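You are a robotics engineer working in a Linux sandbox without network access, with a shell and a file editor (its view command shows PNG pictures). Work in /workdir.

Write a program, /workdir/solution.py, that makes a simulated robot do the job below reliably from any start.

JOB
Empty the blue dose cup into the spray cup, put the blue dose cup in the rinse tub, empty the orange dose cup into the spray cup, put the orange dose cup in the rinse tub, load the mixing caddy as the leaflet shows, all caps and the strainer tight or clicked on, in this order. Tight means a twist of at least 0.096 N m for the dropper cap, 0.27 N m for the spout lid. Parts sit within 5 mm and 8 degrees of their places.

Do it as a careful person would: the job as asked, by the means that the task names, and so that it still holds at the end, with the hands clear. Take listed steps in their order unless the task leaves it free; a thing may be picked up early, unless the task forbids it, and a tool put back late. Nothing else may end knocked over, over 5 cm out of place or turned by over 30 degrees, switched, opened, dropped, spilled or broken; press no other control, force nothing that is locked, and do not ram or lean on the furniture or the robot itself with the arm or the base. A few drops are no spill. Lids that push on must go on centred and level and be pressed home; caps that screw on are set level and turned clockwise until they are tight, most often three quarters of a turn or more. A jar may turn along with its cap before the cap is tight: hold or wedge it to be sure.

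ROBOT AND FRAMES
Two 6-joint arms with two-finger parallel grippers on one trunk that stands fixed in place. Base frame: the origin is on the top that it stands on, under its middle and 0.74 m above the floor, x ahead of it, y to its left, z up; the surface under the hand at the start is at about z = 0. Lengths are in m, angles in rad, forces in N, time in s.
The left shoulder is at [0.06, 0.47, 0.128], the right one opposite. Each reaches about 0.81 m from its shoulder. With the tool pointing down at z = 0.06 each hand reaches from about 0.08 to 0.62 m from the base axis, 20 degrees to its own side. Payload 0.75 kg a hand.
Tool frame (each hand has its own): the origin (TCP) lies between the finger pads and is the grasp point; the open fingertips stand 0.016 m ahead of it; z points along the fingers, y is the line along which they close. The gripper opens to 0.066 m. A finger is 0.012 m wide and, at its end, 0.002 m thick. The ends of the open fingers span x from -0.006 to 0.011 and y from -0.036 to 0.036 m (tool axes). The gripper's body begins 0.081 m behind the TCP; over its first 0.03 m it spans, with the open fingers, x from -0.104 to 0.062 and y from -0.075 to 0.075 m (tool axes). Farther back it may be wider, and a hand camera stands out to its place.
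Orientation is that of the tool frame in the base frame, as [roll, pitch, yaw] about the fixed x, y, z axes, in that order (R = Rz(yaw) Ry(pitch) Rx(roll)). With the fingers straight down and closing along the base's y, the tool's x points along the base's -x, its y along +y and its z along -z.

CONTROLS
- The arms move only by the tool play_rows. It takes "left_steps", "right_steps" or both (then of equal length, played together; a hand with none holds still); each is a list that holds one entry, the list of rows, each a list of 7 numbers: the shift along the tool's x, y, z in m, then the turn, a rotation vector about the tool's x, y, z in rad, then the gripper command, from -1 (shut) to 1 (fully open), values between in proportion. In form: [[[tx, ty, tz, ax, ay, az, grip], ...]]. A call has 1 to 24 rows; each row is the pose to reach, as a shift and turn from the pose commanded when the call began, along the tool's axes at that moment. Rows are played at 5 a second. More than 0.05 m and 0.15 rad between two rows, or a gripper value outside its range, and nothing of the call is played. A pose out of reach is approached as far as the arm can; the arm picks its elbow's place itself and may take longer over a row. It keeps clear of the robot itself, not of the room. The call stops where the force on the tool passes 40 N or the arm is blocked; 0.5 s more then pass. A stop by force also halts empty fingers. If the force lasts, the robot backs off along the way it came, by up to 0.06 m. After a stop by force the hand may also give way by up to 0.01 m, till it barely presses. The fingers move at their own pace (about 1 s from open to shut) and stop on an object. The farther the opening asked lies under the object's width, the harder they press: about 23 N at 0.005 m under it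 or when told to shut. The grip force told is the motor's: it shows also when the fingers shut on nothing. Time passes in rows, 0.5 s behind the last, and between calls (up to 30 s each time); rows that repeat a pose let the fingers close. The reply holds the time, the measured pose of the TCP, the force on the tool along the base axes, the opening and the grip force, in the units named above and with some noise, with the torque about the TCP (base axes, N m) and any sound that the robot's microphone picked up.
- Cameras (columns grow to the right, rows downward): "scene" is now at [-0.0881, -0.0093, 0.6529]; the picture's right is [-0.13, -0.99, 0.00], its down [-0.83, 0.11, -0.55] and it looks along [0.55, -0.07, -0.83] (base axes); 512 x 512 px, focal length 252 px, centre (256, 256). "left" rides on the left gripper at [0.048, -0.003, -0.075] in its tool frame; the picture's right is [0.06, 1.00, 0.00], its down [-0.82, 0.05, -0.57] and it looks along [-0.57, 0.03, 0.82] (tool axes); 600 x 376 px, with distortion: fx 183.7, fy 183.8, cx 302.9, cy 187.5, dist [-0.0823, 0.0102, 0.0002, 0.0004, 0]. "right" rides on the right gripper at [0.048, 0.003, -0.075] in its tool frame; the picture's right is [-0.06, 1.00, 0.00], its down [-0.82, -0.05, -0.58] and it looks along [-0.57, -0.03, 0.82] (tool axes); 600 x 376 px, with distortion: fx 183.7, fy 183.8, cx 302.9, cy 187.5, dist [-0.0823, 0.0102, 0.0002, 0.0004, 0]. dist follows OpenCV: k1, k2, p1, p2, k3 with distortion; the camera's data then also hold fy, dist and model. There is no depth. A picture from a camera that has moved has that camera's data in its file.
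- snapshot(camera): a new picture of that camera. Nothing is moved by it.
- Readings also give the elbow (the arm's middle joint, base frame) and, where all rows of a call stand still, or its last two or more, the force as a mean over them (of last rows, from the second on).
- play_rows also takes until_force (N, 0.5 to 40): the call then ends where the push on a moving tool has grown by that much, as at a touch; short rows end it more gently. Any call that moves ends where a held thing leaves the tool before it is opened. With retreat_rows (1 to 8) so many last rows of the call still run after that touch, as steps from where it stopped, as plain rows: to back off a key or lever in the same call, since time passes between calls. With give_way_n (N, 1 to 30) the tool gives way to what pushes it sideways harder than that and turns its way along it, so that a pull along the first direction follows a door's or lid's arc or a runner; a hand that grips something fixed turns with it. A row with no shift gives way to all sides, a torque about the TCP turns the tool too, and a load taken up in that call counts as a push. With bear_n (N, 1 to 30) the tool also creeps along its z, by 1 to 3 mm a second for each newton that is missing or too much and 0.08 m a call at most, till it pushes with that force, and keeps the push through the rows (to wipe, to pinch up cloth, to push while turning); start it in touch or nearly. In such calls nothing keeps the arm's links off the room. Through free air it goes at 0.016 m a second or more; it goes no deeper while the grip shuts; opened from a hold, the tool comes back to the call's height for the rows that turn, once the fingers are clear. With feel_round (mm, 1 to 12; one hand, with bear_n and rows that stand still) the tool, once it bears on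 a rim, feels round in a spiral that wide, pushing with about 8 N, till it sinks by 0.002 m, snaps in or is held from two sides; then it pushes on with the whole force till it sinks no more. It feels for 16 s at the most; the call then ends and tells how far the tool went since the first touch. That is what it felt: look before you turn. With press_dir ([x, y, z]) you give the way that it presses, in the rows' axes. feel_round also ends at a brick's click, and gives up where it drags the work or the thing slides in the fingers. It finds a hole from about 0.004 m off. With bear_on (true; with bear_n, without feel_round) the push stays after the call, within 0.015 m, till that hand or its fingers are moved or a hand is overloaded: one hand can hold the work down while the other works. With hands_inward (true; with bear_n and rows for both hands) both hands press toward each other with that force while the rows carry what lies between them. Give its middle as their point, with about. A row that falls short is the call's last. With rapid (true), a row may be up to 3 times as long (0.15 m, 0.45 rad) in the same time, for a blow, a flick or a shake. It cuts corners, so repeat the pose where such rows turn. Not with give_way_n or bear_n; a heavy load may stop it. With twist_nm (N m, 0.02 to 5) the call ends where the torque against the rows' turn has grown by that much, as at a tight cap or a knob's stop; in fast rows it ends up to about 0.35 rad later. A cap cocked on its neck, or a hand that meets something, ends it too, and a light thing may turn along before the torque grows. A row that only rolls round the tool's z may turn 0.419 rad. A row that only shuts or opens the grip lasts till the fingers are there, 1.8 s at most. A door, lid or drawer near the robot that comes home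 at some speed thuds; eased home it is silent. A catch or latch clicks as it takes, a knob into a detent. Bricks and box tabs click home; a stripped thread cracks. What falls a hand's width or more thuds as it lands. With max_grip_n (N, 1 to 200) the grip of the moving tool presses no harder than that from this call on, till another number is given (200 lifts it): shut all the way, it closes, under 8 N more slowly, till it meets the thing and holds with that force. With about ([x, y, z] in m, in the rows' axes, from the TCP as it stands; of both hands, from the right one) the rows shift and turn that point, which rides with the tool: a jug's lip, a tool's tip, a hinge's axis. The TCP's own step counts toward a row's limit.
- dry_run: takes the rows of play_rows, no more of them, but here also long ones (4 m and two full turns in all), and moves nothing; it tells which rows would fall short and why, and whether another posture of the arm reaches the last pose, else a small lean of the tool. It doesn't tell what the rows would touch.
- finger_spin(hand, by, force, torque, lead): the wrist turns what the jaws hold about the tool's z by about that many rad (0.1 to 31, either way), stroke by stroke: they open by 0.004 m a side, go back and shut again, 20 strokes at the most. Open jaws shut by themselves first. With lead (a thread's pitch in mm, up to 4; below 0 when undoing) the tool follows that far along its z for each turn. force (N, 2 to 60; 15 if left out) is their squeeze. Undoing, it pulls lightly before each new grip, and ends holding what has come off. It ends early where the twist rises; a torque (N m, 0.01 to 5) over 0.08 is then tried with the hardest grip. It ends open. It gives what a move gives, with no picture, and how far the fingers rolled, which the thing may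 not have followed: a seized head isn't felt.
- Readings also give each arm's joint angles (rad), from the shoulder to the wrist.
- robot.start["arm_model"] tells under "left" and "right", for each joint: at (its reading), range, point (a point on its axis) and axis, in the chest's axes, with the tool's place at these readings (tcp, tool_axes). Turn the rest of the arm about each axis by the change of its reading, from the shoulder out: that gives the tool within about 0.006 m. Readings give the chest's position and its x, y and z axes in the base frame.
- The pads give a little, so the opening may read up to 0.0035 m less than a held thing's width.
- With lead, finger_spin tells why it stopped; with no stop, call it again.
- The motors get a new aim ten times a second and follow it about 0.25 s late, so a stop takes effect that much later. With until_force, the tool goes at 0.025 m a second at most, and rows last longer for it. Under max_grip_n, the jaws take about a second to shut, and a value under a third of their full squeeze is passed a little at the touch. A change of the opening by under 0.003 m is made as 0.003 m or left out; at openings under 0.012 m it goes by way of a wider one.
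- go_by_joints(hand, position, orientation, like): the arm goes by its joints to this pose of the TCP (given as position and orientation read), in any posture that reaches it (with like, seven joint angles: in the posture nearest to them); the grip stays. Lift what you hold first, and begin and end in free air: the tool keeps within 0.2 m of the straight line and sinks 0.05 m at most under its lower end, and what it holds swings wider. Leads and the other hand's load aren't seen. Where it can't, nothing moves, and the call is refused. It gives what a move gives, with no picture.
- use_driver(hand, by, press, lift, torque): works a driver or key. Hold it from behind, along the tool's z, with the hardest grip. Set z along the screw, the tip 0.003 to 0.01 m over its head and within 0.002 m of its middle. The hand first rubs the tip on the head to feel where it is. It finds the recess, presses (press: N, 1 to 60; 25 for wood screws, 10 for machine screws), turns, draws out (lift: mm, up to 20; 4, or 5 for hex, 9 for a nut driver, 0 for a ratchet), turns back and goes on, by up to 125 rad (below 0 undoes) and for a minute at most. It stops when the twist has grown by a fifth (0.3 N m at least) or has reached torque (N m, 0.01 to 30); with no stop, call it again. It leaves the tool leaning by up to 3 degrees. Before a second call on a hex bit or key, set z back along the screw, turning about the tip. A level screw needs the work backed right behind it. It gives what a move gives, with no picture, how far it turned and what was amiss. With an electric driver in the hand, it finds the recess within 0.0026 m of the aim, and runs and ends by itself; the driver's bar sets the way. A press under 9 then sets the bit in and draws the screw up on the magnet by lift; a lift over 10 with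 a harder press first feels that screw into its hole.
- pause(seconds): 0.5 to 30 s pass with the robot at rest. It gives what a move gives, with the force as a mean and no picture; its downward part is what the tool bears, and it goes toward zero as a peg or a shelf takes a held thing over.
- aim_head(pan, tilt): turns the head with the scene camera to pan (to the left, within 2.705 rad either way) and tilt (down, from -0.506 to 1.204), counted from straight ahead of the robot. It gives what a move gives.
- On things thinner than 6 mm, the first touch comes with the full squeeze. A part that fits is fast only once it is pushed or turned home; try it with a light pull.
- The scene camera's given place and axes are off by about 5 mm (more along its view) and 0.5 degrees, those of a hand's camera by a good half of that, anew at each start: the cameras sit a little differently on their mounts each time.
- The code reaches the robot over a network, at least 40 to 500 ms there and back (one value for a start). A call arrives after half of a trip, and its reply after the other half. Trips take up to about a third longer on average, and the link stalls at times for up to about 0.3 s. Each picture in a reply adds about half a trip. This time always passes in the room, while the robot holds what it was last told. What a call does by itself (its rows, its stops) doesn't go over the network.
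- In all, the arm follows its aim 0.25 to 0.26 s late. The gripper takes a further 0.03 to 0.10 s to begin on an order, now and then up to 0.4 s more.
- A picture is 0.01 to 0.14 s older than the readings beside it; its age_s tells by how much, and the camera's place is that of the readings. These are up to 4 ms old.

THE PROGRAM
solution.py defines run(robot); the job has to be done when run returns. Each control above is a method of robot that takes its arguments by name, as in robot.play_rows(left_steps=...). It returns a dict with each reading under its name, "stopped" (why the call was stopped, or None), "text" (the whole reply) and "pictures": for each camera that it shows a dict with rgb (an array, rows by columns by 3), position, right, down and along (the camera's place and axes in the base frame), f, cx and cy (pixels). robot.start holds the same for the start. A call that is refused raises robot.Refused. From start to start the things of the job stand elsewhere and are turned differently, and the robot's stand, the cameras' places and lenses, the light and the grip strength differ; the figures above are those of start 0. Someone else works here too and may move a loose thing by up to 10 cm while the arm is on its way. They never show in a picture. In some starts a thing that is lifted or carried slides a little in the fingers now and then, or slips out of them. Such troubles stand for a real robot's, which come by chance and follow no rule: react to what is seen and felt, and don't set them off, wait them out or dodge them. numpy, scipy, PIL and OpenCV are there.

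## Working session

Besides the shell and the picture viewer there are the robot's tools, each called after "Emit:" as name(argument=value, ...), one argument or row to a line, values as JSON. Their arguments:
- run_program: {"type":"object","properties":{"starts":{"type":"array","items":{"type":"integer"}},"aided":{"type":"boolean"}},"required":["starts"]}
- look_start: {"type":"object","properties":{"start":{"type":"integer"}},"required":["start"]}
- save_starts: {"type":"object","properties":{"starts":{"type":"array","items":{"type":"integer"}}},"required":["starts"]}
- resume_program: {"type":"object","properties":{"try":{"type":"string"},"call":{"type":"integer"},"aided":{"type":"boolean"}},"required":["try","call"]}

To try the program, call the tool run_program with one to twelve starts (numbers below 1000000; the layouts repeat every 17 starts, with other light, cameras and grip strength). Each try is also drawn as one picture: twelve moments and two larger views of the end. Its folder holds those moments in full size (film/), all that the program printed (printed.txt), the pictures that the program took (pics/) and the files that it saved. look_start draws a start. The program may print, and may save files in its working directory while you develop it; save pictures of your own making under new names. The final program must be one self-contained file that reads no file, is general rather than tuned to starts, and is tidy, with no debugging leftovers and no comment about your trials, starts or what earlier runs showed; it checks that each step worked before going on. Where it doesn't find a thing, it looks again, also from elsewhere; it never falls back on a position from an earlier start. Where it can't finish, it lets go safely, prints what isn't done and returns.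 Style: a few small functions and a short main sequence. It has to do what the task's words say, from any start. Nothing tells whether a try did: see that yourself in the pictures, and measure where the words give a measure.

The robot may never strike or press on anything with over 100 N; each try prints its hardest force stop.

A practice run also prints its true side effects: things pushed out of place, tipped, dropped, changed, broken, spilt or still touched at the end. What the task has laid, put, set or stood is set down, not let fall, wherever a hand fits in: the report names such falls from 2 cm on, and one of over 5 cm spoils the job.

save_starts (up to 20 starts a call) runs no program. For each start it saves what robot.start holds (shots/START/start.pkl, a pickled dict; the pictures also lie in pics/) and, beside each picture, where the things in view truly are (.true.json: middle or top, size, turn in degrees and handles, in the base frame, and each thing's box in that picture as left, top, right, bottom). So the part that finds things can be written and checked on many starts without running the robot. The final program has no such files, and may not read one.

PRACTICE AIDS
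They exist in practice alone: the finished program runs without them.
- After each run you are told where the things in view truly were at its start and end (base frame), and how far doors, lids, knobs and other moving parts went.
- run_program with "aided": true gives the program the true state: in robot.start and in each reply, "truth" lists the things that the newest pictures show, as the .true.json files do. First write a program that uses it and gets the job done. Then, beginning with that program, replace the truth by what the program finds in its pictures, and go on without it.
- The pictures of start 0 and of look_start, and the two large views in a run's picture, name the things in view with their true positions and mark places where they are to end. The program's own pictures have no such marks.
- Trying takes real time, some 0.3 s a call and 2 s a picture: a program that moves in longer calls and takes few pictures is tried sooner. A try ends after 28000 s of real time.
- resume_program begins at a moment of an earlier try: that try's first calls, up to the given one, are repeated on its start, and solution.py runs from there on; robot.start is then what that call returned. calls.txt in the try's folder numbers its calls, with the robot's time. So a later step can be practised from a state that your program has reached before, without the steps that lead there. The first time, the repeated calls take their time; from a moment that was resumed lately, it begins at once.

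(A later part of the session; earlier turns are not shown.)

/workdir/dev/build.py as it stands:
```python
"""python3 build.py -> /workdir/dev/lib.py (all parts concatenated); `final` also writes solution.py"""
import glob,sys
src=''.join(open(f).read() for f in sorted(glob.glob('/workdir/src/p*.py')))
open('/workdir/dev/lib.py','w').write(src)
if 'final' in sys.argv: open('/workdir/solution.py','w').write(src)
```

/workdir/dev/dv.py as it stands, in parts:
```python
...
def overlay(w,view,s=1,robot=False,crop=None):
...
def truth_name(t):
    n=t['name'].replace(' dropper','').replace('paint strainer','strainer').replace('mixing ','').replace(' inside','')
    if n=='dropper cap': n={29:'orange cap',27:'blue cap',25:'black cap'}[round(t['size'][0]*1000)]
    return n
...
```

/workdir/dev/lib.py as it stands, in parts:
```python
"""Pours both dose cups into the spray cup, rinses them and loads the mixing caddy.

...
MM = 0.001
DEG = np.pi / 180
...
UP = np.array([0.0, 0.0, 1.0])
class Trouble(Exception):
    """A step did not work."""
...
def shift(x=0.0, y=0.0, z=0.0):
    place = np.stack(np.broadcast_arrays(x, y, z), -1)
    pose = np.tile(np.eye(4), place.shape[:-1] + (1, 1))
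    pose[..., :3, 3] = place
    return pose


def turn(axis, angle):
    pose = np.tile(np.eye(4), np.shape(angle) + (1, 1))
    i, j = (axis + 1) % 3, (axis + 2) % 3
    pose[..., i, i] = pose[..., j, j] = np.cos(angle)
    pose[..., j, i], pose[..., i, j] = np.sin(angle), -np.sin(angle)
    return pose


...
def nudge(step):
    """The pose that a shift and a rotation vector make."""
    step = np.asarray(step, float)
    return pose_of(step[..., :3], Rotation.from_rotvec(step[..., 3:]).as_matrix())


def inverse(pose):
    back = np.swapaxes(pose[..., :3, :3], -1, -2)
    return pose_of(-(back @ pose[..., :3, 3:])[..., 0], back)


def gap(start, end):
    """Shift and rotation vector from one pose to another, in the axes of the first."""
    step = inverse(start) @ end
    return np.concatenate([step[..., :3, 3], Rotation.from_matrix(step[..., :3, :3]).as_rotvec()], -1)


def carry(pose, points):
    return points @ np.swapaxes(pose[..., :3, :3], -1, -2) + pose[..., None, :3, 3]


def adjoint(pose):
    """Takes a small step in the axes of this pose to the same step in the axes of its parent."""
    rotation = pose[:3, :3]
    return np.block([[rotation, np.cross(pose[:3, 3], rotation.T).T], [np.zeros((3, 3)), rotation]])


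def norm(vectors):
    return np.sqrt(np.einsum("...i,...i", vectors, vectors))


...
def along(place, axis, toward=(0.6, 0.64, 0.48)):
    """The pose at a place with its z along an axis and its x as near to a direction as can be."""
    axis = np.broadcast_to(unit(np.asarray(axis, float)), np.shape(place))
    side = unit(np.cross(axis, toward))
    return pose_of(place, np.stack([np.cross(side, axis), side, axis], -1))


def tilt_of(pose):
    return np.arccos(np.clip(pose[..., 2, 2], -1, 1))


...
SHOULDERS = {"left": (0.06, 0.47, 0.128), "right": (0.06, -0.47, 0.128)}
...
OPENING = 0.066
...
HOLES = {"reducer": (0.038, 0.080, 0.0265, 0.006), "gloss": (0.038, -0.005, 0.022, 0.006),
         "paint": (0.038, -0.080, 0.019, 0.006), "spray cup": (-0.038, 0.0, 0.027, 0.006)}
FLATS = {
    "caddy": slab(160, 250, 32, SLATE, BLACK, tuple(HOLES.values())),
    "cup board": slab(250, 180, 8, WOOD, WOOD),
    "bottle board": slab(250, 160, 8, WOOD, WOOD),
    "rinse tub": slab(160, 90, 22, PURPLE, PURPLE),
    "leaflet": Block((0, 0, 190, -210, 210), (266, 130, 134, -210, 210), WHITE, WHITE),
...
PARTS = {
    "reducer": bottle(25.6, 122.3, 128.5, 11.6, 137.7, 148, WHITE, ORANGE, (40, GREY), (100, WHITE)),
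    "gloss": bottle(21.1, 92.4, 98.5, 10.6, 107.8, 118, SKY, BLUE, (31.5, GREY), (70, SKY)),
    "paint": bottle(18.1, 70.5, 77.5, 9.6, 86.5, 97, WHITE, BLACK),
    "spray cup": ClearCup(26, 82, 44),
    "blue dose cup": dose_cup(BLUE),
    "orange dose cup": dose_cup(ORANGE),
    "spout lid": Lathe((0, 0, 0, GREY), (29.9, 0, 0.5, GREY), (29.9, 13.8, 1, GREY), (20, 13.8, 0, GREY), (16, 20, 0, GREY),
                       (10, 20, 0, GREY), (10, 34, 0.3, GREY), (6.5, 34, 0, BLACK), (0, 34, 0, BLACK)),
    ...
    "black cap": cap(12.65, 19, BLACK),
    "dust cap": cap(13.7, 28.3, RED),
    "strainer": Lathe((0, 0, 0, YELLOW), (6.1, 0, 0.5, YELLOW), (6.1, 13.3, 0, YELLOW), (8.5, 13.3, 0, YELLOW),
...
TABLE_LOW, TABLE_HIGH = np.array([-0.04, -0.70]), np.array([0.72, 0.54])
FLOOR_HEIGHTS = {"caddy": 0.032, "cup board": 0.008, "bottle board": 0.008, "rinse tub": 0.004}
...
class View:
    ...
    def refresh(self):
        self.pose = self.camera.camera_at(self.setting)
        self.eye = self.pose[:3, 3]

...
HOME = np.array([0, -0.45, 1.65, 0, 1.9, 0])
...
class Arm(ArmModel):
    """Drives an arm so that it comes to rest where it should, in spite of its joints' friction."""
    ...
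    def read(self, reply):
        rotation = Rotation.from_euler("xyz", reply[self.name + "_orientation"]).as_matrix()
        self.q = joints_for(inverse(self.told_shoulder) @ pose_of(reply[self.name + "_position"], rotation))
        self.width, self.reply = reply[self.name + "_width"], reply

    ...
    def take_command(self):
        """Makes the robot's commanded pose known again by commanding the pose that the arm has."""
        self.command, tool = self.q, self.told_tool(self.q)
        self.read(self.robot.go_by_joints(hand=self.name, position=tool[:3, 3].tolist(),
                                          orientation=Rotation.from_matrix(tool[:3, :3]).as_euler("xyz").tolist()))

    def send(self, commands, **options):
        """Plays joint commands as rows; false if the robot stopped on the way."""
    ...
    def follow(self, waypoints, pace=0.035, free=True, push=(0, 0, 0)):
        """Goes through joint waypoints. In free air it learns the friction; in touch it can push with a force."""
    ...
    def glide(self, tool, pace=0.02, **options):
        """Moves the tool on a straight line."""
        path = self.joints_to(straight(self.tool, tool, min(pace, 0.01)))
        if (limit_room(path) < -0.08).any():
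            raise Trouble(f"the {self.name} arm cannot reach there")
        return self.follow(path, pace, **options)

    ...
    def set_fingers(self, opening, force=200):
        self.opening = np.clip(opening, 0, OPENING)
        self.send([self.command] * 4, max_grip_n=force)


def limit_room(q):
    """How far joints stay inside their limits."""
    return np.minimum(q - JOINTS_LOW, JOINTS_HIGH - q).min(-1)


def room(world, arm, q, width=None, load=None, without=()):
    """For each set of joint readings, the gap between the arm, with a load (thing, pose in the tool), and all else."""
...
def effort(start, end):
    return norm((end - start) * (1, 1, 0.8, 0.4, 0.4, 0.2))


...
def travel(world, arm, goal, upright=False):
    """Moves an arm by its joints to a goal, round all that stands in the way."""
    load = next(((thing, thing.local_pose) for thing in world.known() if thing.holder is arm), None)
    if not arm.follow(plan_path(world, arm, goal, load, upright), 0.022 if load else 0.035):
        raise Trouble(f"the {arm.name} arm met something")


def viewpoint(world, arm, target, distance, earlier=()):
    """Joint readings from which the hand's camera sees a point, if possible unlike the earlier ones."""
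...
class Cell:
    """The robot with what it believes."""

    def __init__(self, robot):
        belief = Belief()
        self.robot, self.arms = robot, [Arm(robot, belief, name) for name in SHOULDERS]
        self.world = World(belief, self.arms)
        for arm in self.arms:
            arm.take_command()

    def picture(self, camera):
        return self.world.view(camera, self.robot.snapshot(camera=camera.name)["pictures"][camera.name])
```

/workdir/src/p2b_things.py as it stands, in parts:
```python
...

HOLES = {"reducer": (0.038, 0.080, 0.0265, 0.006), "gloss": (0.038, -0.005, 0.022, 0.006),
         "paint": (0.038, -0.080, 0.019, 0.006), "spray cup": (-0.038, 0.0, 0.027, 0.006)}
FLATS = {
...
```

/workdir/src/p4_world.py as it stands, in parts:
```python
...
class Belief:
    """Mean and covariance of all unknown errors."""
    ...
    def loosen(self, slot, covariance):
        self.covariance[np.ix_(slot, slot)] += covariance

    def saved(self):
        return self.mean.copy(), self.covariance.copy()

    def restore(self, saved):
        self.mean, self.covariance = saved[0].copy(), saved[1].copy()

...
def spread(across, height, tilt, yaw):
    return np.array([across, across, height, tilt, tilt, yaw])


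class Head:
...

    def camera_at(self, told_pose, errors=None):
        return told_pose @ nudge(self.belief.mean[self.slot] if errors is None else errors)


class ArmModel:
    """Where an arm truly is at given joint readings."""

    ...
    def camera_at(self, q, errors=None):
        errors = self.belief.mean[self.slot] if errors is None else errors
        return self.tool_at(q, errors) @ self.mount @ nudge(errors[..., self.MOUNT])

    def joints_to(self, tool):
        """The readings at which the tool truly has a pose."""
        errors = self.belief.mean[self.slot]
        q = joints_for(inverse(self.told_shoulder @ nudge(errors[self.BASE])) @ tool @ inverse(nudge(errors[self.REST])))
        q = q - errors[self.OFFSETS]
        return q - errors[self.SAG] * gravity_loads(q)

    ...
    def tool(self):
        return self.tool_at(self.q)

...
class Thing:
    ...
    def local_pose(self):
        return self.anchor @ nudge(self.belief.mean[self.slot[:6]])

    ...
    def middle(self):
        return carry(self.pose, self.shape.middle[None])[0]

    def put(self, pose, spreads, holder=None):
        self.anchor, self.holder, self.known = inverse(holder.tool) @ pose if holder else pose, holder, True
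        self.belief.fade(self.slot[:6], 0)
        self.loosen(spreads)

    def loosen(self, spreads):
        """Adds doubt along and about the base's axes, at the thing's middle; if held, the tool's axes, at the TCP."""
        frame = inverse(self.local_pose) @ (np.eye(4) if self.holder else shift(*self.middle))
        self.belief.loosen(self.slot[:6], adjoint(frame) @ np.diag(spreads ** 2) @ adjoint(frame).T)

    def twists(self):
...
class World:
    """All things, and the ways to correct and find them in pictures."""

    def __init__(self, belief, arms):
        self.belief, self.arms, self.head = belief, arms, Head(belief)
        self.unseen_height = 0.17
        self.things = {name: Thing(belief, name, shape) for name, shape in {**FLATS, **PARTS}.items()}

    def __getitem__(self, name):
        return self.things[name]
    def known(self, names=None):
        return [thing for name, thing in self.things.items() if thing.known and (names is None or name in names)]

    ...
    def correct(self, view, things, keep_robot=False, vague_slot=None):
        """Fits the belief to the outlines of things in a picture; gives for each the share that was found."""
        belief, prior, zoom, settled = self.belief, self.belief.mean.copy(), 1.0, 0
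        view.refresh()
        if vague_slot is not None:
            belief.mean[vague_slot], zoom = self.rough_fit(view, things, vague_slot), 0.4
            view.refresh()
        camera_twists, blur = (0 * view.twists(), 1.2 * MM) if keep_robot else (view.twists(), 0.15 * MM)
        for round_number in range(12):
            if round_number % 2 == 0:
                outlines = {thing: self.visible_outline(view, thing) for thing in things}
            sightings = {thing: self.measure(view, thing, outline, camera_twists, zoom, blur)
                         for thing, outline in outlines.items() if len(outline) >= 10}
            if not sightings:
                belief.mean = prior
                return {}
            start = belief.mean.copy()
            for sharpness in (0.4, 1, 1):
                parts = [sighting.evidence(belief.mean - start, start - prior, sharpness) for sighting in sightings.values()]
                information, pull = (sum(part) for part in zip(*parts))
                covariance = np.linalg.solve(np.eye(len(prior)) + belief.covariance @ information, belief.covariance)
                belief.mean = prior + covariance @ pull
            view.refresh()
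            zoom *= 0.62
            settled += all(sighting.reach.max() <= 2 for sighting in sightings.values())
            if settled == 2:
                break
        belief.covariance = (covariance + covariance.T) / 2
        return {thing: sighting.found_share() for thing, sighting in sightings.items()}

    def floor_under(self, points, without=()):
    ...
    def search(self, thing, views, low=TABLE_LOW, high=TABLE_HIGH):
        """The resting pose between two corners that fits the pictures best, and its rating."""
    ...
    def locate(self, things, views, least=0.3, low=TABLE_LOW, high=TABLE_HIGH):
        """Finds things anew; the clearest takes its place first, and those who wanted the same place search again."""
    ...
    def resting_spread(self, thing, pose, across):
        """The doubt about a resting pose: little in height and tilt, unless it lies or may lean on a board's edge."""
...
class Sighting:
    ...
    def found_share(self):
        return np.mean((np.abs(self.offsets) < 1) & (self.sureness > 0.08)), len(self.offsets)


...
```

```bash
cd /workdir; cat > src/p6_looking.py <<'EOF'


# ---------------------------------------------------------------- looking

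FOUND_SHARE = 0.4


class Cell:
    """The robot with what it believes."""

    def __init__(self, robot):
        belief = Belief()
        self.robot, self.arms = robot, [Arm(robot, belief, name) for name in SHOULDERS]
        self.world, self.views = World(belief, self.arms), []
        for arm in self.arms:
            arm.take_command()

    def other(self, arm):
        return self.arms[arm is self.arms[0]]

    def picture(self, camera):
        view = self.world.view(camera, self.robot.snapshot(camera=camera.name)["pictures"][camera.name])
        self.views = self.views[-39:] + [view]
        return view

    def look(self, camera, vague=False):
        """Takes a picture and corrects the belief with it; gives for each thing the share of its outline that was found."""
        world = self.world
        camera.forget_posture()
        view, before = self.picture(camera), world.belief.saved()
        shares = world.correct(view, world.known(), vague_slot=camera.slot if vague else None)
        strays = [thing for thing, share in shares.items() if share < FOUND_SHARE and thing.name != "leaflet"]
        if strays and not vague:
            world.belief.restore(before)
            shares = world.correct(view, [thing for thing in world.known() if thing not in strays])
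            shares.update({thing: world.follow_up(thing, view) for thing in strays})
        return shares

    def look_at(self, arm, target, distance, earlier=(), vague=False):
        travel(self.world, arm, viewpoint(self.world, arm, np.asarray(target), distance, earlier))
        return self.look(arm, vague)

    def rest(self, arm):
        travel(self.world, arm, HOME)


def find_furniture(cell):
    """Finds caddy, boards and tub in the scene picture: the cups' board is left of the caddy, the bottles' right of it."""
    world, view = cell.world, cell.picture(cell.world.head)
    for name in FLOOR_HEIGHTS:
        low, high = TABLE_LOW.copy(), TABLE_HIGH.copy()
        if name.endswith("board"):
            (low if name == "cup board" else high)[Y] = world["caddy"].middle[Y]
        pose, rating = world.search(world[name], [view], low, high)
        if rating > 0.35:
            world[name].put(pose, world.resting_spread(world[name], pose, 8 * MM))
    world.correct(view, world.known())
    for flat in world.known():
        flat.loosen(world.resting_spread(flat, flat.pose, 4 * MM))
    return view


def survey(cell):
    """Looks over the whole table with both hands, which also shows the errors of arms and cameras, and finds all things."""
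    world = cell.world
    for arm in cell.arms:
        arm.follow([HOME])
    overview = find_furniture(cell)
    for arm, side in zip(cell.arms, (1, -1)):
        postures = []
        for x, y, distance in ((0.33, 0.06, 0.28), (0.48, 0.25, 0.27), (0.33, 0.38, 0.25), (0.15, 0.2, 0.25),
                               (0.2, 0.02, 0.25), (0.42, 0.05, 0.26), (0.33, 0.05, 0.3), (0.35, 0.25, 0.33)):
            cell.look_at(arm, (x, y * side, 0), distance, postures, vague=len(postures) < 3)
            postures.append(arm.q)
        cell.rest(arm)
    world.correct(overview, world.known())
    for view in cell.views:
        view.refresh()
    world.locate([world["leaflet"]], cell.views, low=world["caddy"].middle[:2] + (0.08, -0.4))
    world.locate([world[name] for name in PARTS], cell.views)
    world.unseen_height = 0


def inspect(cell, thing):
    """Looks at a loose thing closely from two sides and decides anew how it rests."""
    world, postures = cell.world, []
    arm = cell.arms[int(thing.middle[Y] < 0)]
    for _ in range(2):
        cell.look_at(arm, thing.middle, 0.07 + 1.2 * thing.shape.reach, postures)
        postures.append(arm.q)
    world.locate([thing], cell.views[-2:], low=thing.middle[:2] - 0.025, high=thing.middle[:2] + 0.025)
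    return arm
EOF
cat > src/p7_handling.py <<'EOF'


# ---------------------------------------------------------------- picking and placing

PAD_MIDDLE = 2.5 * MM
AZIMUTHS = turn(Z, np.arange(0, 360, 10) * DEG)


@dataclass
class Grip:
    """Fingers across a round thing: the held point of its axis lies at a depth ahead of the TCP, the tool leans on the axis."""
    height: float
    depth: float
    lean: float
    width: float
    force: float
    cost: float

    @property
    def pose(self):
        return shift(z=self.height) @ turn(Y, np.pi + self.lean) @ shift(-PAD_MIDDLE * min(abs(self.lean) / 0.5, 1), 0, -self.depth)

    @property
    def opening(self):
        return min(self.width + 18 * MM, OPENING)


def grips(name, height, depth, leans, force=200, cost=0.0):
    shape = PARTS[name]
    width = 2 * np.interp(height * MM, shape.z, shape.r)
    return [Grip(height * MM, depth * MM, lean * DEG, width, force, cost + abs(lean - leans[0]) / 40) for lean in leans]


def cap_grips(name, height):
    return grips(name, height - 8, 8, (0, 12, -12)) + grips(name, height - 6.5, 10, (30, -30, 45, -45, 60, -60), cost=1)


def bottle_grips(name, height, waist):
    return grips(name, height - 8, 8, (0, 15, -15, 30, -30)) + grips(name, waist, 2, (50, -50, 65, -65, 40, -40), cost=1.5)


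GRIPS = {
    "reducer": bottle_grips("reducer", 148, 92), "gloss": bottle_grips("gloss", 118, 72), "paint": bottle_grips("paint", 97, 58),
    **{name: cap_grips(name, 19) for name in ("orange cap", "blue cap", "black cap")},
    "dust cap": cap_grips("dust cap", 28),
    "spout lid": grips("spout lid", 28, 11, (0, 12, -12, 25, -25)),
    "spray cup": grips("spray cup", 68, 4, (0, 15, -15, 30, -30, 45, -45), force=14),
    "strainer": grips("strainer", 18.5, 12, (45, -45, 55, -55, 35, -35, 0)),
    **{name: grips(name, 29, 6, (40, 30, -40, -30, -55, 15, 0), force=7) for name in ("blue dose cup", "orange dose cup")},
}


@dataclass
class Seat:
    """Where a thing belongs: a pose on another thing, or on the table, and how far it goes in after the first touch."""
    base: Thing
    offset: np.ndarray
    depth: float = 0.0

    @property
    def pose(self):
        return self.base.pose @ self.offset if self.base else self.offset


def posture_cost(q):
    """Low where the joints are far from their limits and the wrist is not wound up; endless beyond the limits."""
    spare = limit_room(q)
    return np.where(spare > 0, 0.25 * q[..., 3] ** 2 + 0.06 * q[..., 5] ** 2 + 2 * np.maximum(0.45 - spare, 0), np.inf)


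def holding_costs(world, arm, thing, pose, grip, seat=None):
    """For each azimuth, how awkward it is to hold a thing at a pose, to back off from it and to lift it."""
    tools = pose @ AZIMUTHS @ grip.pose
    rise = shift(z=0.02 + (seat.depth if seat else 0))
    q = arm.joints_to(np.array([tools, tools @ shift(z=-0.05), rise @ tools]))
    costs = posture_cost(q[0]) + np.where(limit_room(q[1:]).min(0) > -0.05, 0, np.inf)
    lever = norm((pose[:3, 2] * (grip.height - thing.shape.height / 2))[:2])
    costs += np.where((tilt_of(tools) > 100 * DEG) & (lever < 0.04), 8 * tools[:, 2, 1] ** 2, np.inf)
    fine = np.isfinite(costs)
    if fine.any():
        gaps = room(world, arm, q[:, fine], grip.opening, without=[thing]) - [[0], [4 * MM], [2 * MM]]
        costs[fine] += np.where(gaps.min(0) > 0.5 * MM, 0.4 / np.maximum(gaps.min(0) / MM, 0.5) ** 0.5, np.inf)
    return costs


def best_holds(world, thing, pose, seat=None):
    """The cost and the best pose of the tool on a thing, for each arm and grip."""
    holds = {}
    for arm in world.arms:
        for number, grip in enumerate(GRIPS[thing.name]):
            costs = holding_costs(world, arm, thing, pose, grip, seat)
            holds[arm, number] = costs.min() + grip.cost / 2, AZIMUTHS[costs.argmin()] @ grip.pose
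    return holds


def plan_move(world, thing, seat):
    """The arm and grip that take a thing from where it is to a seat."""
    picks, places = best_holds(world, thing, thing.pose), best_holds(world, thing, seat.pose, seat)
    arm, number = min(picks, key=lambda key: picks[key][0] + places[key][0])
    if np.isfinite(picks[arm, number][0] + places[arm, number][0]):
        return arm, GRIPS[thing.name][number], picks[arm, number][1]
    return None


def confirm(cell, arm, thing):
    """Looks from where the hand is and makes sure that a thing is where it was believed to be."""
    before = thing.middle
    if cell.look(arm).get(thing, 0) < FOUND_SHARE or norm(thing.middle - before) > 0.012:
        raise Trouble(f"the {thing.name} is not where it was")


def pick(cell, arm, thing, grip, hold):
    """Goes in on a thing while looking, grips it and lifts it."""
    world = cell.world
    arm.opening = grip.opening
    travel(world, arm, arm.joints_to(thing.pose @ hold @ shift(z=-0.05)))
    confirm(cell, arm, thing)
    arm.settle(thing.pose @ hold @ shift(z=-0.02 - (grip.depth < 5 * MM) * 0.01), 1.5 * MM)
    confirm(cell, arm, thing)
    arm.settle(thing.pose @ hold, 0.8 * MM)
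    close_on(arm, thing, grip)
    arm.glide(shift(z=0.02) @ arm.tool)
    confirm(cell, arm, thing)


def close_on(arm, thing, grip):
    """Shuts the fingers, which centres a thing between them."""
    local = inverse(arm.tool) @ thing.pose
    arm.set_fingers(0, grip.force)
    if not -6 * MM < arm.width - grip.width < 3 * MM:
        raise Trouble(f"the fingers did not get the {thing.name}")
    point = carry(local, UP[None] * grip.height)[0] * (1, 0, 1)
    centred = along(point, local[:3, 2] * (1, 0, 1), local[:3, 0]) @ shift(z=-grip.height)
    thing.put(arm.tool @ centred, np.array([1.5 * MM, 0.4 * MM, 1.5 * MM, 0.6 * DEG, 3 * DEG, 0.6 * DEG]), arm)
    arm.grip = grip


def let_go(arm, thing, spreads):
    thing.put(thing.pose, spreads)
    arm.set_fingers(arm.grip.opening)


def turned_seat(world, arm, thing, seat):
    """The seat, spun about its axis so that the arm gets the held thing there best."""
    spins = AZIMUTHS @ arm.grip.pose @ thing.local_pose
    costs = holding_costs(world, arm, thing, seat.pose, arm.grip, seat)
    if not np.isfinite(costs.min()):
        raise Trouble(f"the {arm.name} arm cannot bring the {thing.name} to its place")
    costs += 0.15 * effort(arm.q, arm.joints_to(seat.pose @ AZIMUTHS @ arm.grip.pose))
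    return Seat(seat.base, seat.offset @ along(np.zeros(3), UP, spins[costs.argmin(), :3, 0]), seat.depth)


def tool_for(thing, seat, height):
    """The tool's pose at which the held thing is at a height over its seat."""
    return seat.pose @ shift(z=height) @ inverse(thing.local_pose)
EOF
python3 - <<'EOF'
p='/workdir/src/p4_world.py'; s=open(p).read()
s=s.replace('''    def camera_at(self, told_pose, errors=None):
        return told_pose @ nudge(self.belief.mean[self.slot] if errors is None else errors)
''','''    def camera_at(self, told_pose, errors=None):
        return told_pose @ nudge(self.belief.mean[self.slot] if errors is None else errors)

    def forget_posture(self):
        """The head stays as it is."""
''')
s=s.replace('''        frame = inverse(self.local_pose) @ (np.eye(4) if self.holder else shift(*self.middle))
        self.belief.loosen(self.slot[:6], adjoint(frame) @ np.diag(spreads ** 2) @ adjoint(frame).T)
''','''        steps = adjoint(inverse(self.local_pose) @ (np.eye(4) if self.holder else shift(*self.middle))) * spreads
        steps[5] *= self.name in FLATS
        self.belief.loosen(self.slot[:6], steps @ steps.T)
''')
s=s.replace('''        return {thing: sighting.found_share() for thing, sighting in sightings.items()}
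''','''        return {thing: sighting.found_share() for thing, sighting in sightings.items() if len(sighting.offsets) >= 16}

    def follow_up(self, thing, view):
        """Tries whether a thing that a picture does not confirm has shifted a little; gives the share found then."""
        before, share = self.belief.saved(), self.correct(view, [thing], keep_robot=True).get(thing, 0)
        self.belief.restore(before)
        thing.loosen(np.array([3 * MM, MM, 5 * MM, DEG, 8 * DEG, DEG]) if thing.holder else self.resting_spread(thing, thing.pose, 4 * MM))
        better = self.correct(view, [thing]).get(thing, 0)
        if better > max(share + 0.2, 0.55):
            return better
        self.belief.restore(before)
        view.refresh()
        return share
''')
s=s.replace("return np.mean((np.abs(self.offsets) < 1) & (self.sureness > 0.08)), len(self.offsets)","return np.mean((np.abs(self.offsets) < 1) & (self.sureness > 0.08))")
open(p,'w').write(s)
EOF
cd dev; python3 build.py
cat > tr.py <<'EOF'
# dev: tracing, checkpoints
from dv import *
import os,traceback,functools
LOG=open('out.txt','a',buffering=1) if os.path.basename(os.getcwd())!='dev' else sys.stdout
G={'R':None,'cell':None,'depth':0,'npic':0}
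def note(*a):
    R=G['R']; print(f"[{R.n if R else 0:4d}]"+'  '*G['depth'],*a,file=LOG)
class Rec:
    def __init__(s,robot,n=0):
        s.r=robot; s.n=n; s.log=[('start',{},robot.start)]; s.start=robot.start; s.Refused=robot.Refused; s.truth={}; s.last=robot.start
    def __getattr__(s,n):
        def f(**k):
            r=getattr(s.r,n)(**k); s.n+=1; s.last=r
            s.log.append((n,k,{a:b for a,b in r.items() if a!='pictures'}))
            if r.get('stopped'): note('STOPPED',r['stopped'])
            t=r.get('text','')
            for line in t.split('\n'):
                if 'sound' in line.lower() or 'hear' in line.lower(): note('SOUND',line)
            for x in r.get('truth') or []:
                if isinstance(x,dict) and 'name' in x:
                    try: s.truth[truth_name(x)]=x
                    except Exception: pass
            return r
        return f
    def save(s): pickle.dump(s.log,open('log.pkl','wb'))
def short(x):
    if isinstance(x,(Thing,ArmModel,Head)): return x.name
    if isinstance(x,Grip): return f'grip(h{x.height*1000:.0f},l{x.lean/DEG:.0f})'
    if isinstance(x,Seat): return f'seat({short(x.base)},{x.pose[:3,3].round(3)})'
    if isinstance(x,(float,np.floating)): return f'{x:.4g}'
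    if isinstance(x,np.ndarray): return str(x.round(3)) if x.size<=6 else ('P'+str(x[:3,3].round(3)) if x.shape==(4,4) else '..')
    if isinstance(x,(Cell,World)): return ''
    if isinstance(x,(tuple,list)): return '('+','.join(short(y) for y in x[:6])+')'
    if isinstance(x,(str,int,bool,type(None))): return str(x)
    return type(x).__name__
def wrap(owner,name,result=False):
    f=getattr(owner,name)
    @functools.wraps(f)
    def g(*a,**k):
        note(name,*[short(x) for x in a],*[f'{p}={short(x)}' for p,x in k.items()]); G['depth']+=1
        try: r=f(*a,**k)
        except Trouble as e:
            if not getattr(e,'told',0): note('TROUBLE',e); e.told=1
            raise
        finally: G['depth']-=1
        if result: note(' ->',short(r))
        return r
    setattr(owner,name,g)
    if owner is lib: globals()[name]=g
_look=Cell.look
def look(self,camera,vague=False):
    w=self.world; before={t:t.local_pose for t in w.known()}; tool0=camera.tool if camera is not w.head else None
    sh=_look(self,camera,vague); v=self.views[-1]; G['npic']+=1; n=G['R'].n
    mv={t:gap(p,t.local_pose) for t,p in before.items()}
    note('look',camera.name,'' if tool0 is None else 'dtool '+str((gap(tool0,camera.tool)[:3]*1000).round(1)),' '.join(f"{t.name[:3]+t.name[-6:-4].strip()}:{100*x:.0f}"+(f"({norm(mv[t][:3])*1000:.1f},{norm(mv[t][3:])/DEG:.1f})" if norm(mv[t][:3])>.001 or norm(mv[t][3:])>DEG else '') for t,x in sh.items() if x<.6 or t.holder or norm(mv[t][:3])>.001 or norm(mv[t][3:])>DEG))
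    if G.get('ov',True):
        os.makedirs('ov',exist_ok=True); cv2.imwrite(f'ov/{n:04d}_{camera.name}.jpg',overlay(w,v,2)[...,::-1],[1,88])
    return sh
Cell.look=look
_settle=Arm.settle
def settle(self,tool,*a,**k):
    n=G['R'].n; r=_settle(self,tool,*a,**k); g=gap(tool,self.tool); note('settle',self.name,'calls',G['R'].n-n,'err',(g[:3]*1000).round(1),(g[3:]*1000).round(0)); return r
Arm.settle=settle
_sf=Arm.set_fingers
def sf(self,*a,**k):
    t=self.tool; r=_sf(self,*a,**k); note('fingers',self.name,short(a),'->',self.width,self.reply[self.name+'_finger_force'],'moved',(gap(t,self.tool)[:3]*1000).round(1)); return r
Arm.set_fingers=sf
def checkpoint(cell,tag):
    R=cell.robot; cell.robot=None; views=cell.views; cell.views=views[-3:]
    for a in cell.arms: a.robot=None
    pickle.dump((cell,R.n),open(f'ck_{tag}.pkl','wb')); cell.robot=R; cell.views=views
    for a in cell.arms: a.robot=R
    note('CHECKPOINT',tag,'call',R.n)
def begin(robot,ck=None):
    if ck:
        cell,n=pickle.load(open(ck if ck.startswith('/') else '/workdir/runs/'+ck,'rb')); R=Rec(robot,n); cell.robot=R
        for a in cell.arms:
            q=a.q; a.robot=R
            if a.name+'_position' in robot.start: a.read(robot.start)
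            if norm(q-a.q)>.01: print('RESUME MISMATCH',a.name,q-a.q)
        for t in cell.world.things.values(): t.shape={**FLATS,**PARTS}[t.name]
        G['R']=R
    else:
        R=G['R']=Rec(robot); cell=Cell(R)
    G['cell']=cell
    return cell
def guarded(f):
    def run(robot):
        t0=time.time()
        try: f(robot)
        except Exception: s=traceback.format_exc(); note(s); print(s[-600:])
        finally:
            G['R'].save(); print('real',round(time.time()-t0),'cpu',round(time.process_time()),'calls',G['R'].n)
    return run
def truth_gap(thing):
    x=G['R'].truth.get(thing.name)
    return x and (np.round(1000*(np.array(x.get('centre',x.get('top')))-thing.middle),1),'tilt',x.get('tilt'),round(tilt_of(thing.pose)/DEG,1))
for n in('pick','plan_move','inspect','survey'): wrap(lib,n,n.startswith('plan'))
EOF
cat > e1.py <<'EOF'
from tr import *
def hole(w,n):
    x,y,r,f=HOLES[n]; return Seat(w['caddy'],shift(x,y,f),.032-f)
@guarded
def run(robot):
    cell=begin(robot); w=cell.world
    survey(cell); checkpoint(cell,'survey')
    for n in ('gloss',):
        t=w[n]; seat=hole(w,n)
        arm,grip,hold=plan_move(w,t,seat)
        pick(cell,arm,t,grip,hold); note(truth_gap(t),gap(np.eye(4),t.local_pose@grip.pose))
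        seat=turned_seat(w,arm,t,seat)
        travel(w,arm,arm.joints_to(tool_for(t,seat,seat.depth+.025)),upright=True)
        cell.look(arm); note(truth_gap(t),truth_gap(w['caddy']))
        cell.look_at(cell.other(arm),(seat.pose@shift(z=.04))[:3,3],.13); note(truth_gap(t))
        arm.settle(tool_for(t,seat,seat.depth+.004),.0004,t.local_pose[:3,3])
        cell.look(cell.other(arm)); cell.look(arm); note(truth_gap(t),truth_gap(w['caddy']))
        arm.settle(tool_for(t,seat,seat.depth+.003),.0004,t.local_pose[:3,3])
        checkpoint(cell,'hover')
        for h in np.arange(seat.depth-.002,-.02,-.004):
            arm.glide(tool_for(t,seat,h),.004,free=False)
            note('h',round(h*1000,1),(gap(seat.pose,t.pose)*1000).round(1),arm.reply[arm.name+'_contact_force'],(1000*(arm.command-arm.q)).round(0))
        cell.look(cell.other(arm))
        let_go(arm,t,spread(.001,.003,.01,0))
        arm.glide(arm.tool@shift(z=-.04)); cell.look(arm); cell.look(cell.other(arm)); note(gap(seat.pose,t.pose),truth_gap(t))
        checkpoint(cell,'placed')
EOF
cat > ../solution.py <<'EOF'
import sys
sys.path.insert(0,'/workdir/dev')
from e1 import run
EOF
cat ../runs/007_start1/calls.txt | head -8
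```

```text
1 0.9 s go_by_joints
2 1.8 s go_by_joints
3 5.1 s play_rows
4 6.5 s play_rows
5 6.7 s snapshot
6 13.2 s play_rows
7 13.5 s snapshot
8 18.7 s play_rows
```

Emit:
run_program(
  starts=[0],
  aided=true,
)

```text
start 0: the program ran to its end; ended at 205 s after 93 calls; force stops 0; side effects: none; picture: runs/008_start0/film.png
truly, at the start (base frame, m): blue dose cup middle [0.354, 0.075, 0.03], turned -21.0 degrees; spray cup middle [0.48, 0.043, 0.045], turned 119.0 degrees; rinse tub inside top [0.322, 0.349, 0.004], turned -71.0 degrees; orange dose cup middle [0.566, 0.284, 0.022], turned -128.0 degrees; mixing caddy middle [0.336, -0.1, 0.016], turned -90.0 degrees; reducer dropper middle [0.458, -0.338, 0.082], turned 135.0 degrees; gloss dropper middle [0.333, -0.378, 0.067], turned -90.0 degrees; paint dropper middle [0.266, -0.489, 0.049], turned -98.0 degrees; dropper cap middle [0.509, -0.433, 0.01], turned 20.0 degrees; dropper cap middle [0.245, -0.295, 0.018], turned 90.0 degrees; dropper cap middle [0.475, -0.137, 0.01], turned -108.0 degrees; spout lid middle [0.194, 0.203, 0.022], turned -176.0 degrees; paint strainer middle [0.234, -0.04, 0.007], turned -22.0 degrees; dust cap middle [0.565, 0.18, 0.014], turned -24.0 degrees; cup board middle [0.336, 0.15, 0.004], turned -90.0 degrees; polishing cloth middle [0.338, -0.624, 0.017], its own corners [[0.346, -0.633, 0.001], [0.391, -0.539, 0.001], [0.364, -0.552, 0.034], [0.264, -0.756, 0.001]], 26% lying open
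truly, at the end (base frame, m): blue dose cup middle [0.354, 0.075, 0.03], turned -21.0 degrees; spray cup middle [0.48, 0.043, 0.045], turned 119.0 degrees; rinse tub inside top [0.322, 0.349, 0.004], turned -71.0 degrees; mixing caddy middle [0.336, -0.1, 0.016], turned -90.0 degrees; reducer dropper middle [0.458, -0.338, 0.082], turned 135.0 degrees; gloss dropper middle [0.374, -0.105, 0.067], turned -56.0 degrees; paint dropper middle [0.266, -0.489, 0.049], turned -98.0 degrees; dropper cap middle [0.509, -0.433, 0.01], turned 20.0 degrees; dropper cap middle [0.245, -0.295, 0.018], turned 90.0 degrees; dropper cap middle [0.475, -0.137, 0.01], turned -108.0 degrees; spout lid middle [0.194, 0.203, 0.022], turned -176.0 degrees; paint strainer middle [0.234, -0.04, 0.007], turned -22.0 degrees; dust cap middle [0.565, 0.18, 0.014], turned -24.0 degrees; cup board middle [0.336, 0.15, 0.004], turned -90.0 degrees; mixing leaflet middle [0.626, -0.1, 0.133], turned -90.0 degrees; bottle board middle [0.336, -0.34, 0.004], turned -90.0 degrees
real 120 cpu 44 calls 93
```

```bash
cd /workdir/runs/008_start0; cat out.txt | cut -c1-220; ls ov
```

```text
[   2] survey 
[   7]   look left dtool [ 0.8  0.5 -6. ] cadc:98(1.5,0.0) cupb:95(3.6,0.0) botb:77(3.9,0.6) rinse:77(2.6,0.6)
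[   9]   look left dtool [ 3.5 -0.1  0.2] 
[  12]   look left dtool [ 0.8 -0.1  2.9] 
[  14]   look left dtool [ 0.5  1.4 -0.8] cupb:81(1.0,0.1)
[  16]   look left dtool [-1.7 -1.2  1. ] 
[  18]   look left dtool [ 0.5 -0.3  0.5] 
[  21]   look left dtool [-1.   0.4  0.4] rinse:0
[  24]   look left dtool [ 1.6 -0.5 -0.7] 
[  27]   look right dtool [-1.9  4.3 -3.9] cadc:100(3.0,0.4) cupb:97(1.5,0.3) botb:79(4.4,0.3)
[  29]   look right dtool [1.2 1.8 0.1] 
[  32]   look right dtool [0.  0.2 0.1] 
[  34]   look right dtool [ 0.7 -0.5  1.2] 
[  37]   look right dtool [ 0.4  0.8 -1.2] 
[  39]   look right dtool [-0.4  0.1  0.8] 
[  41]   look right dtool [ 0.5 -0.1 -0.7] 
[  44]   look right dtool [-0.5 -0.1 -0.1] 
[  45] CHECKPOINT survey call 45
[  45] plan_move  gloss seat(caddy,[ 0.377 -0.103  0.006])
[  45]  -> (right,grip(h110,l0),P[-0.    -0.     0.118])
[  45] pick  right gloss grip(h110,l0) P[-0.    -0.     0.118]
[  47]   look right dtool [ 0.1 -0.3  0.3] bluse:91(1.4,0.1) strra:89(1.4,0.4)
[  48]   settle right calls 1 err [-0.7 -0.7 -0.9] [ 4. -1. -6.]
[  49]   look right dtool [0.  0.1 0.3] 
[  55]   settle right calls 6 err [-0.  -0.5 -0. ] [ 3.  1. -1.]
[  56]   fingers right (0,200) -> 0.0199 22.8 moved [0.8 0.1 0.8]
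[  58]   look right dtool [-0.  -0.3 -0.5] glog:75(1.8,0.8)
[  58] (array([-2. , -0.9, -0.7]), 'tilt', 1, np.float64(0.6)) [-0.0005 -0.0005 -0.0009 -0.0132 -0.0043  0.3497]
[  60] look right dtool [-0.4  0.2  0.5] glog:79 spout:56
[  60] (array([-1.5, -1.8, -0.1]), 'tilt', 1, np.float64(0.6)) (array([-2.3, -1.3, -0.1]), 'tilt', 0, np.float64(0.0))
[  63] look left dtool [-1.6 -0.   0.8] glog:90
[  63] (array([-2. , -1.1, -0.1]), 'tilt', 1, np.float64(0.6))
[  69] settle right calls 6 err [ 0.3 -0.1 -0.2] [ 2.  2. -1.]
[  70] look left dtool [ 0.1 -0.3  0. ] glog:90
[  71] look right dtool [-0.2  0.3 -0.1] glog:77 spout:50
[  71] (array([-2.2, -1.5, -0.5]), 'tilt', 0, np.float64(0.2)) (array([-2.4, -1.8, -0.1]), 'tilt', 0, np.float64(0.0))
[  77] settle right calls 6 err [ 0.3 -0.4  0.9] [-0.  4.  1.]
[  77] CHECKPOINT hover call 77
[  78] h 24.0 [-1.6 -0.4 23.5 -1.1  3.9  0.9] [9.8, 12.0, 1.0] [  5. -49.  -1.  -1.  -3.   3.]
[  79] h 20.0 [-1.   0.2 19.1 -2.1  1.4  0.8] [2.0, 1.9, 3.6] [ 3. -8. -2.  1.  0.  2.]
[  80] h 16.0 [-1.3 -0.2 13.9 -2.9  3.2  0.7] [1.3, 3.3, 4.1] [-3. -9. -4.  3.  2.  1.]
[  81] h 12.0 [-1.6 -0.7  9.9 -2.9  3.2  0.6] [2.7, 3.8, 3.5] [-2. -8. -6.  3.  3.  0.]
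[  82] h 8.0 [-0.5 -0.3  7.4 -2.1  1.3  0.5] [2.1, 2.3, 2.2] [-2. -9.  1.  3. -1.  0.]
[  83] h 4.0 [-0.6 -0.2  3.6 -0.5 -0.1  0.3] [1.2, 1.2, 4.2] [-2. -6. -2.  2.  2. -0.]
[  84] h 0.0 [ 0.2  0.1  2.7  0.7 -2.9  0.3] [5.5, 6.6, 15.6] [-2. -4.  4.  2. -5. -0.]
[  85] h -4.0 [  2.3   0.8   2.6   4.1 -11.2   0.1] [4.5, 6.5, 17.6] [-2.  0. 10.  1. -6.  0.]
[  86] h -8.0 [  4.2   1.3   2.7   5.7 -20.3   0.1] [-1.4, -2.1, 11.6] [-2.  6. 14.  2. -7. -0.]
[  87] h -12.0 [  5.4   2.    2.6  10.1 -26.   -0.1] [4.0, 5.4, 22.0] [-1. 12. 18.  0. -9.  0.]
[  88] h -16.0 [  7.3   2.2   2.5  12.  -38.3  -0.2] [-3.5, -2.9, 16.8] [-2. 22. 14.  0. -3. -0.]
[  89] look left dtool [-0.   0.1 -0. ] glog:57
[  90] fingers right (0.0392) -> 0.0394 0.2 moved [1.8 0.2 8. ]
[  92] look right dtool [-0.2 -0.1 -0.1] glog:61(5.0,0.9) spout:57
[  93] look left dtool [-0.   0.1 -0.1] 
[  93] [ 0.0016 -0.0001  0.0024  0.0045 -0.0148 -0.0001] (array([-3.3, -2. , -0.6]), 'tilt', 0, np.float64(0.9))
[  93] CHECKPOINT placed call 93
0007_left.jpg
0009_left.jpg
0012_left.jpg
0014_left.jpg
0016_left.jpg
0018_left.jpg
0021_left.jpg
0024_left.jpg
0027_right.jpg
0029_right.jpg
0032_right.jpg
0034_right.jpg
0037_right.jpg
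0039_right.jpg
0041_right.jpg
0044_right.jpg
0047_right.jpg
0049_right.jpg
0058_right.jpg
0060_right.jpg
0063_left.jpg
0070_left.jpg
0071_right.jpg
0089_left.jpg
0092_right.jpg
0093_left.jpg
```

View /workdir/runs/008_start0/film.png

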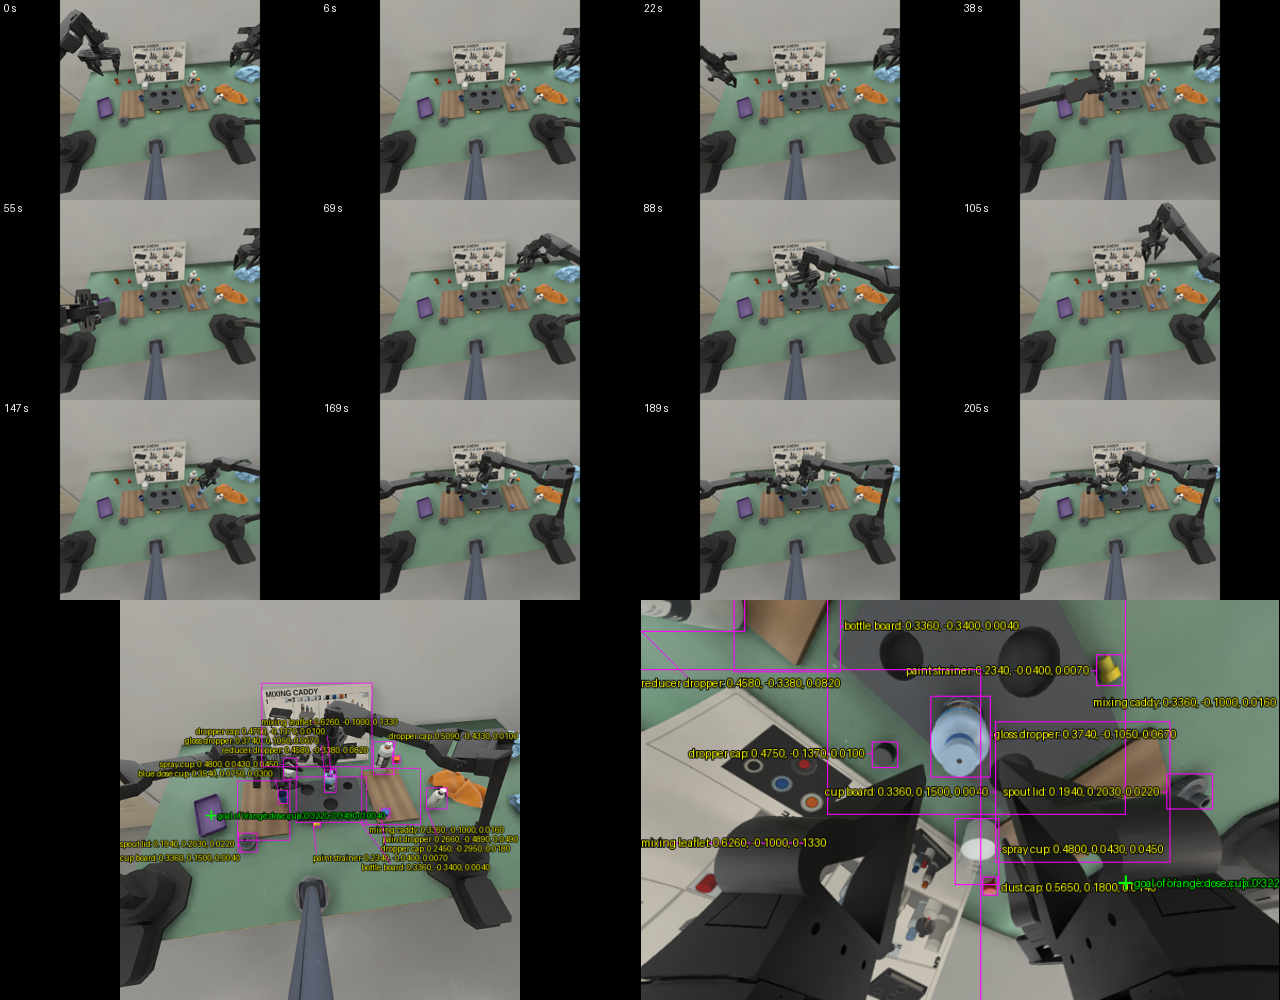

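```bash
cd /workdir; sed -i 's/, 0.006), "gloss": (0.038, -0.005, 0.022, 0.006)/, 0.008), "gloss": (0.038, -0.005, 0.022, 0.008)/; s/0.019, 0.006), "spray cup": (-0.038, 0.0, 0.027, 0.006)/0.019, 0.008), "spray cup": (-0.038, 0.0, 0.027, 0.008)/' src/p2b_things.py; grep -n "^HOLES" -A1 src/p2b_things.py; cd dev; python3 build.py
cat > e2.py <<'EOF'
from tr import *
def tr(n): x=G['R'].truth.get(n); return x and (x['centre'],x['yaw'],x['tilt'],{k:v for k,v in x.items() if k not in('centre','yaw','tilt','size','box','name')})
@guarded
def run(robot):
    cell=begin(robot,'008_start0/ck_placed.pkl'); w=cell.world
    L,Rr=cell.arms; cell.rest(L)
    t=w['blue cap']; b=w['gloss']; seat=Seat(b,shift(z=.118-.010),.010)
    arm,grip,hold=plan_move(w,t,seat)
    pick(cell,arm,t,grip,hold); note(truth_gap(t),gap(np.eye(4),t.local_pose@grip.pose))
    seat=turned_seat(w,arm,t,seat)
    q=arm.joints_to(tool_for(t,seat,seat.depth+.025)); seat.offset=seat.offset@turn(Z,q[5]+2.8); q=arm.joints_to(tool_for(t,seat,seat.depth+.025)); note(q)
    travel(w,arm,q,upright=True)
    cell.look(arm); note(truth_gap(t),truth_gap(b))
    cell.look_at(cell.other(arm),(seat.pose@shift(z=.01))[:3,3],.16); note(truth_gap(t))
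    arm.settle(tool_for(t,seat,seat.depth+.005),.001,t.local_pose[:3,3])
    cell.look(cell.other(arm)); cell.look(arm); note(truth_gap(t),truth_gap(b))
    arm.settle(tool_for(t,seat,seat.depth+.002),.0008,t.local_pose[:3,3])
    checkpoint(cell,'hover')
    for h in np.arange(seat.depth-.001,-.015,-.003):
        arm.glide(tool_for(t,seat,h),.004,free=False); g=gap(seat.pose,t.pose)
        note('h',round(h*1000,1),(g*1000).round(1),arm.reply[arm.name+'_contact_force'],(1000*(arm.command-arm.q)).round(0))
        if g[2]-h>.003: break
    cell.look(cell.other(arm)); note(tr('gloss'),tr('blue cap'))
    checkpoint(cell,'touch')
    for i in range(14):
        arm.send([arm.command+np.eye(6)[5]*.2*k for k in(1,2,2,2)]); g=gap(seat.pose,t.pose)
        note('roll',arm.q[5].round(2),(g[:3]*1000).round(1),arm.reply[arm.name+'_contact_force'],arm.reply[arm.name+'_ft_torque'],(1000*(arm.command-arm.q)).round(0))
        cell.picture(w.head); note('     ',tr('gloss'),tr('blue cap'))
    checkpoint(cell,'turned')
EOF
sed -i 's/from e[0-9]* import/from e2 import/' ../solution.py
```

```text
17:HOLES = {"reducer": (0.038, 0.080, 0.0265, 0.008), "gloss": (0.038, -0.005, 0.022, 0.008),
18-         "paint": (0.038, -0.080, 0.019, 0.008), "spray cup": (-0.038, 0.0, 0.027, 0.008)}
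```

Emit:
resume_program(
  try="008_start0",
  call=93,
  aided=true,
)

```text
start 0: the program ran to its end; ended at 295 s after 65 calls; force stops 0; side effects: mx gloss cap is still touched; picture: runs/009_start0/film.png
truly, at the start (base frame, m): blue dose cup middle [0.354, 0.075, 0.03], turned -21.0 degrees; spray cup middle [0.48, 0.043, 0.045], turned 119.0 degrees; rinse tub inside top [0.322, 0.349, 0.004], turned -71.0 degrees; orange dose cup middle [0.566, 0.284, 0.022], turned -128.0 degrees; mixing caddy middle [0.336, -0.1, 0.016], turned -90.0 degrees; reducer dropper middle [0.458, -0.338, 0.082], turned 135.0 degrees; gloss dropper middle [0.333, -0.378, 0.067], turned -90.0 degrees; paint dropper middle [0.266, -0.489, 0.049], turned -98.0 degrees; dropper cap middle [0.509, -0.433, 0.01], turned 20.0 degrees; dropper cap middle [0.245, -0.295, 0.018], turned 90.0 degrees; dropper cap middle [0.475, -0.137, 0.01], turned -108.0 degrees; spout lid middle [0.194, 0.203, 0.022], turned -176.0 degrees; paint strainer middle [0.234, -0.04, 0.007], turned -22.0 degrees; dust cap middle [0.565, 0.18, 0.014], turned -24.0 degrees; cup board middle [0.336, 0.15, 0.004], turned -90.0 degrees; polishing cloth middle [0.338, -0.624, 0.017], its own corners [[0.346, -0.633, 0.001], [0.391, -0.539, 0.001], [0.364, -0.552, 0.034], [0.264, -0.756, 0.001]], 26% lying open
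truly, at the end (base frame, m): blue dose cup middle [0.354, 0.075, 0.03], turned -21.0 degrees; spray cup middle [0.48, 0.043, 0.045], turned 119.0 degrees; rinse tub inside top [0.322, 0.349, 0.004], turned -71.0 degrees; orange dose cup middle [0.566, 0.284, 0.022], turned -128.0 degrees; mixing caddy middle [0.336, -0.1, 0.016], turned -90.0 degrees; reducer dropper middle [0.458, -0.338, 0.082], turned 135.0 degrees; gloss dropper middle [0.374, -0.105, 0.067], turned -56.0 degrees; paint dropper middle [0.266, -0.489, 0.049], turned -98.0 degrees; dropper cap middle [0.509, -0.433, 0.01], turned 20.0 degrees; dropper cap middle [0.374, -0.104, 0.135], turned -59.0 degrees; dropper cap middle [0.475, -0.137, 0.01], turned -108.0 degrees; spout lid middle [0.194, 0.203, 0.022], turned -176.0 degrees; paint strainer middle [0.234, -0.04, 0.007], turned -22.0 degrees; cup board middle [0.336, 0.15, 0.004], turned -90.0 degrees; mixing leaflet middle [0.626, -0.1, 0.133], turned -90.0 degrees; bottle board middle [0.336, -0.34, 0.004], turned -90.0 degrees
RESUME MISMATCH left [ 0.003  -0.0096 -0.0025  0.0021  0.003   0.0014]
real 63 cpu 7 calls 158
```

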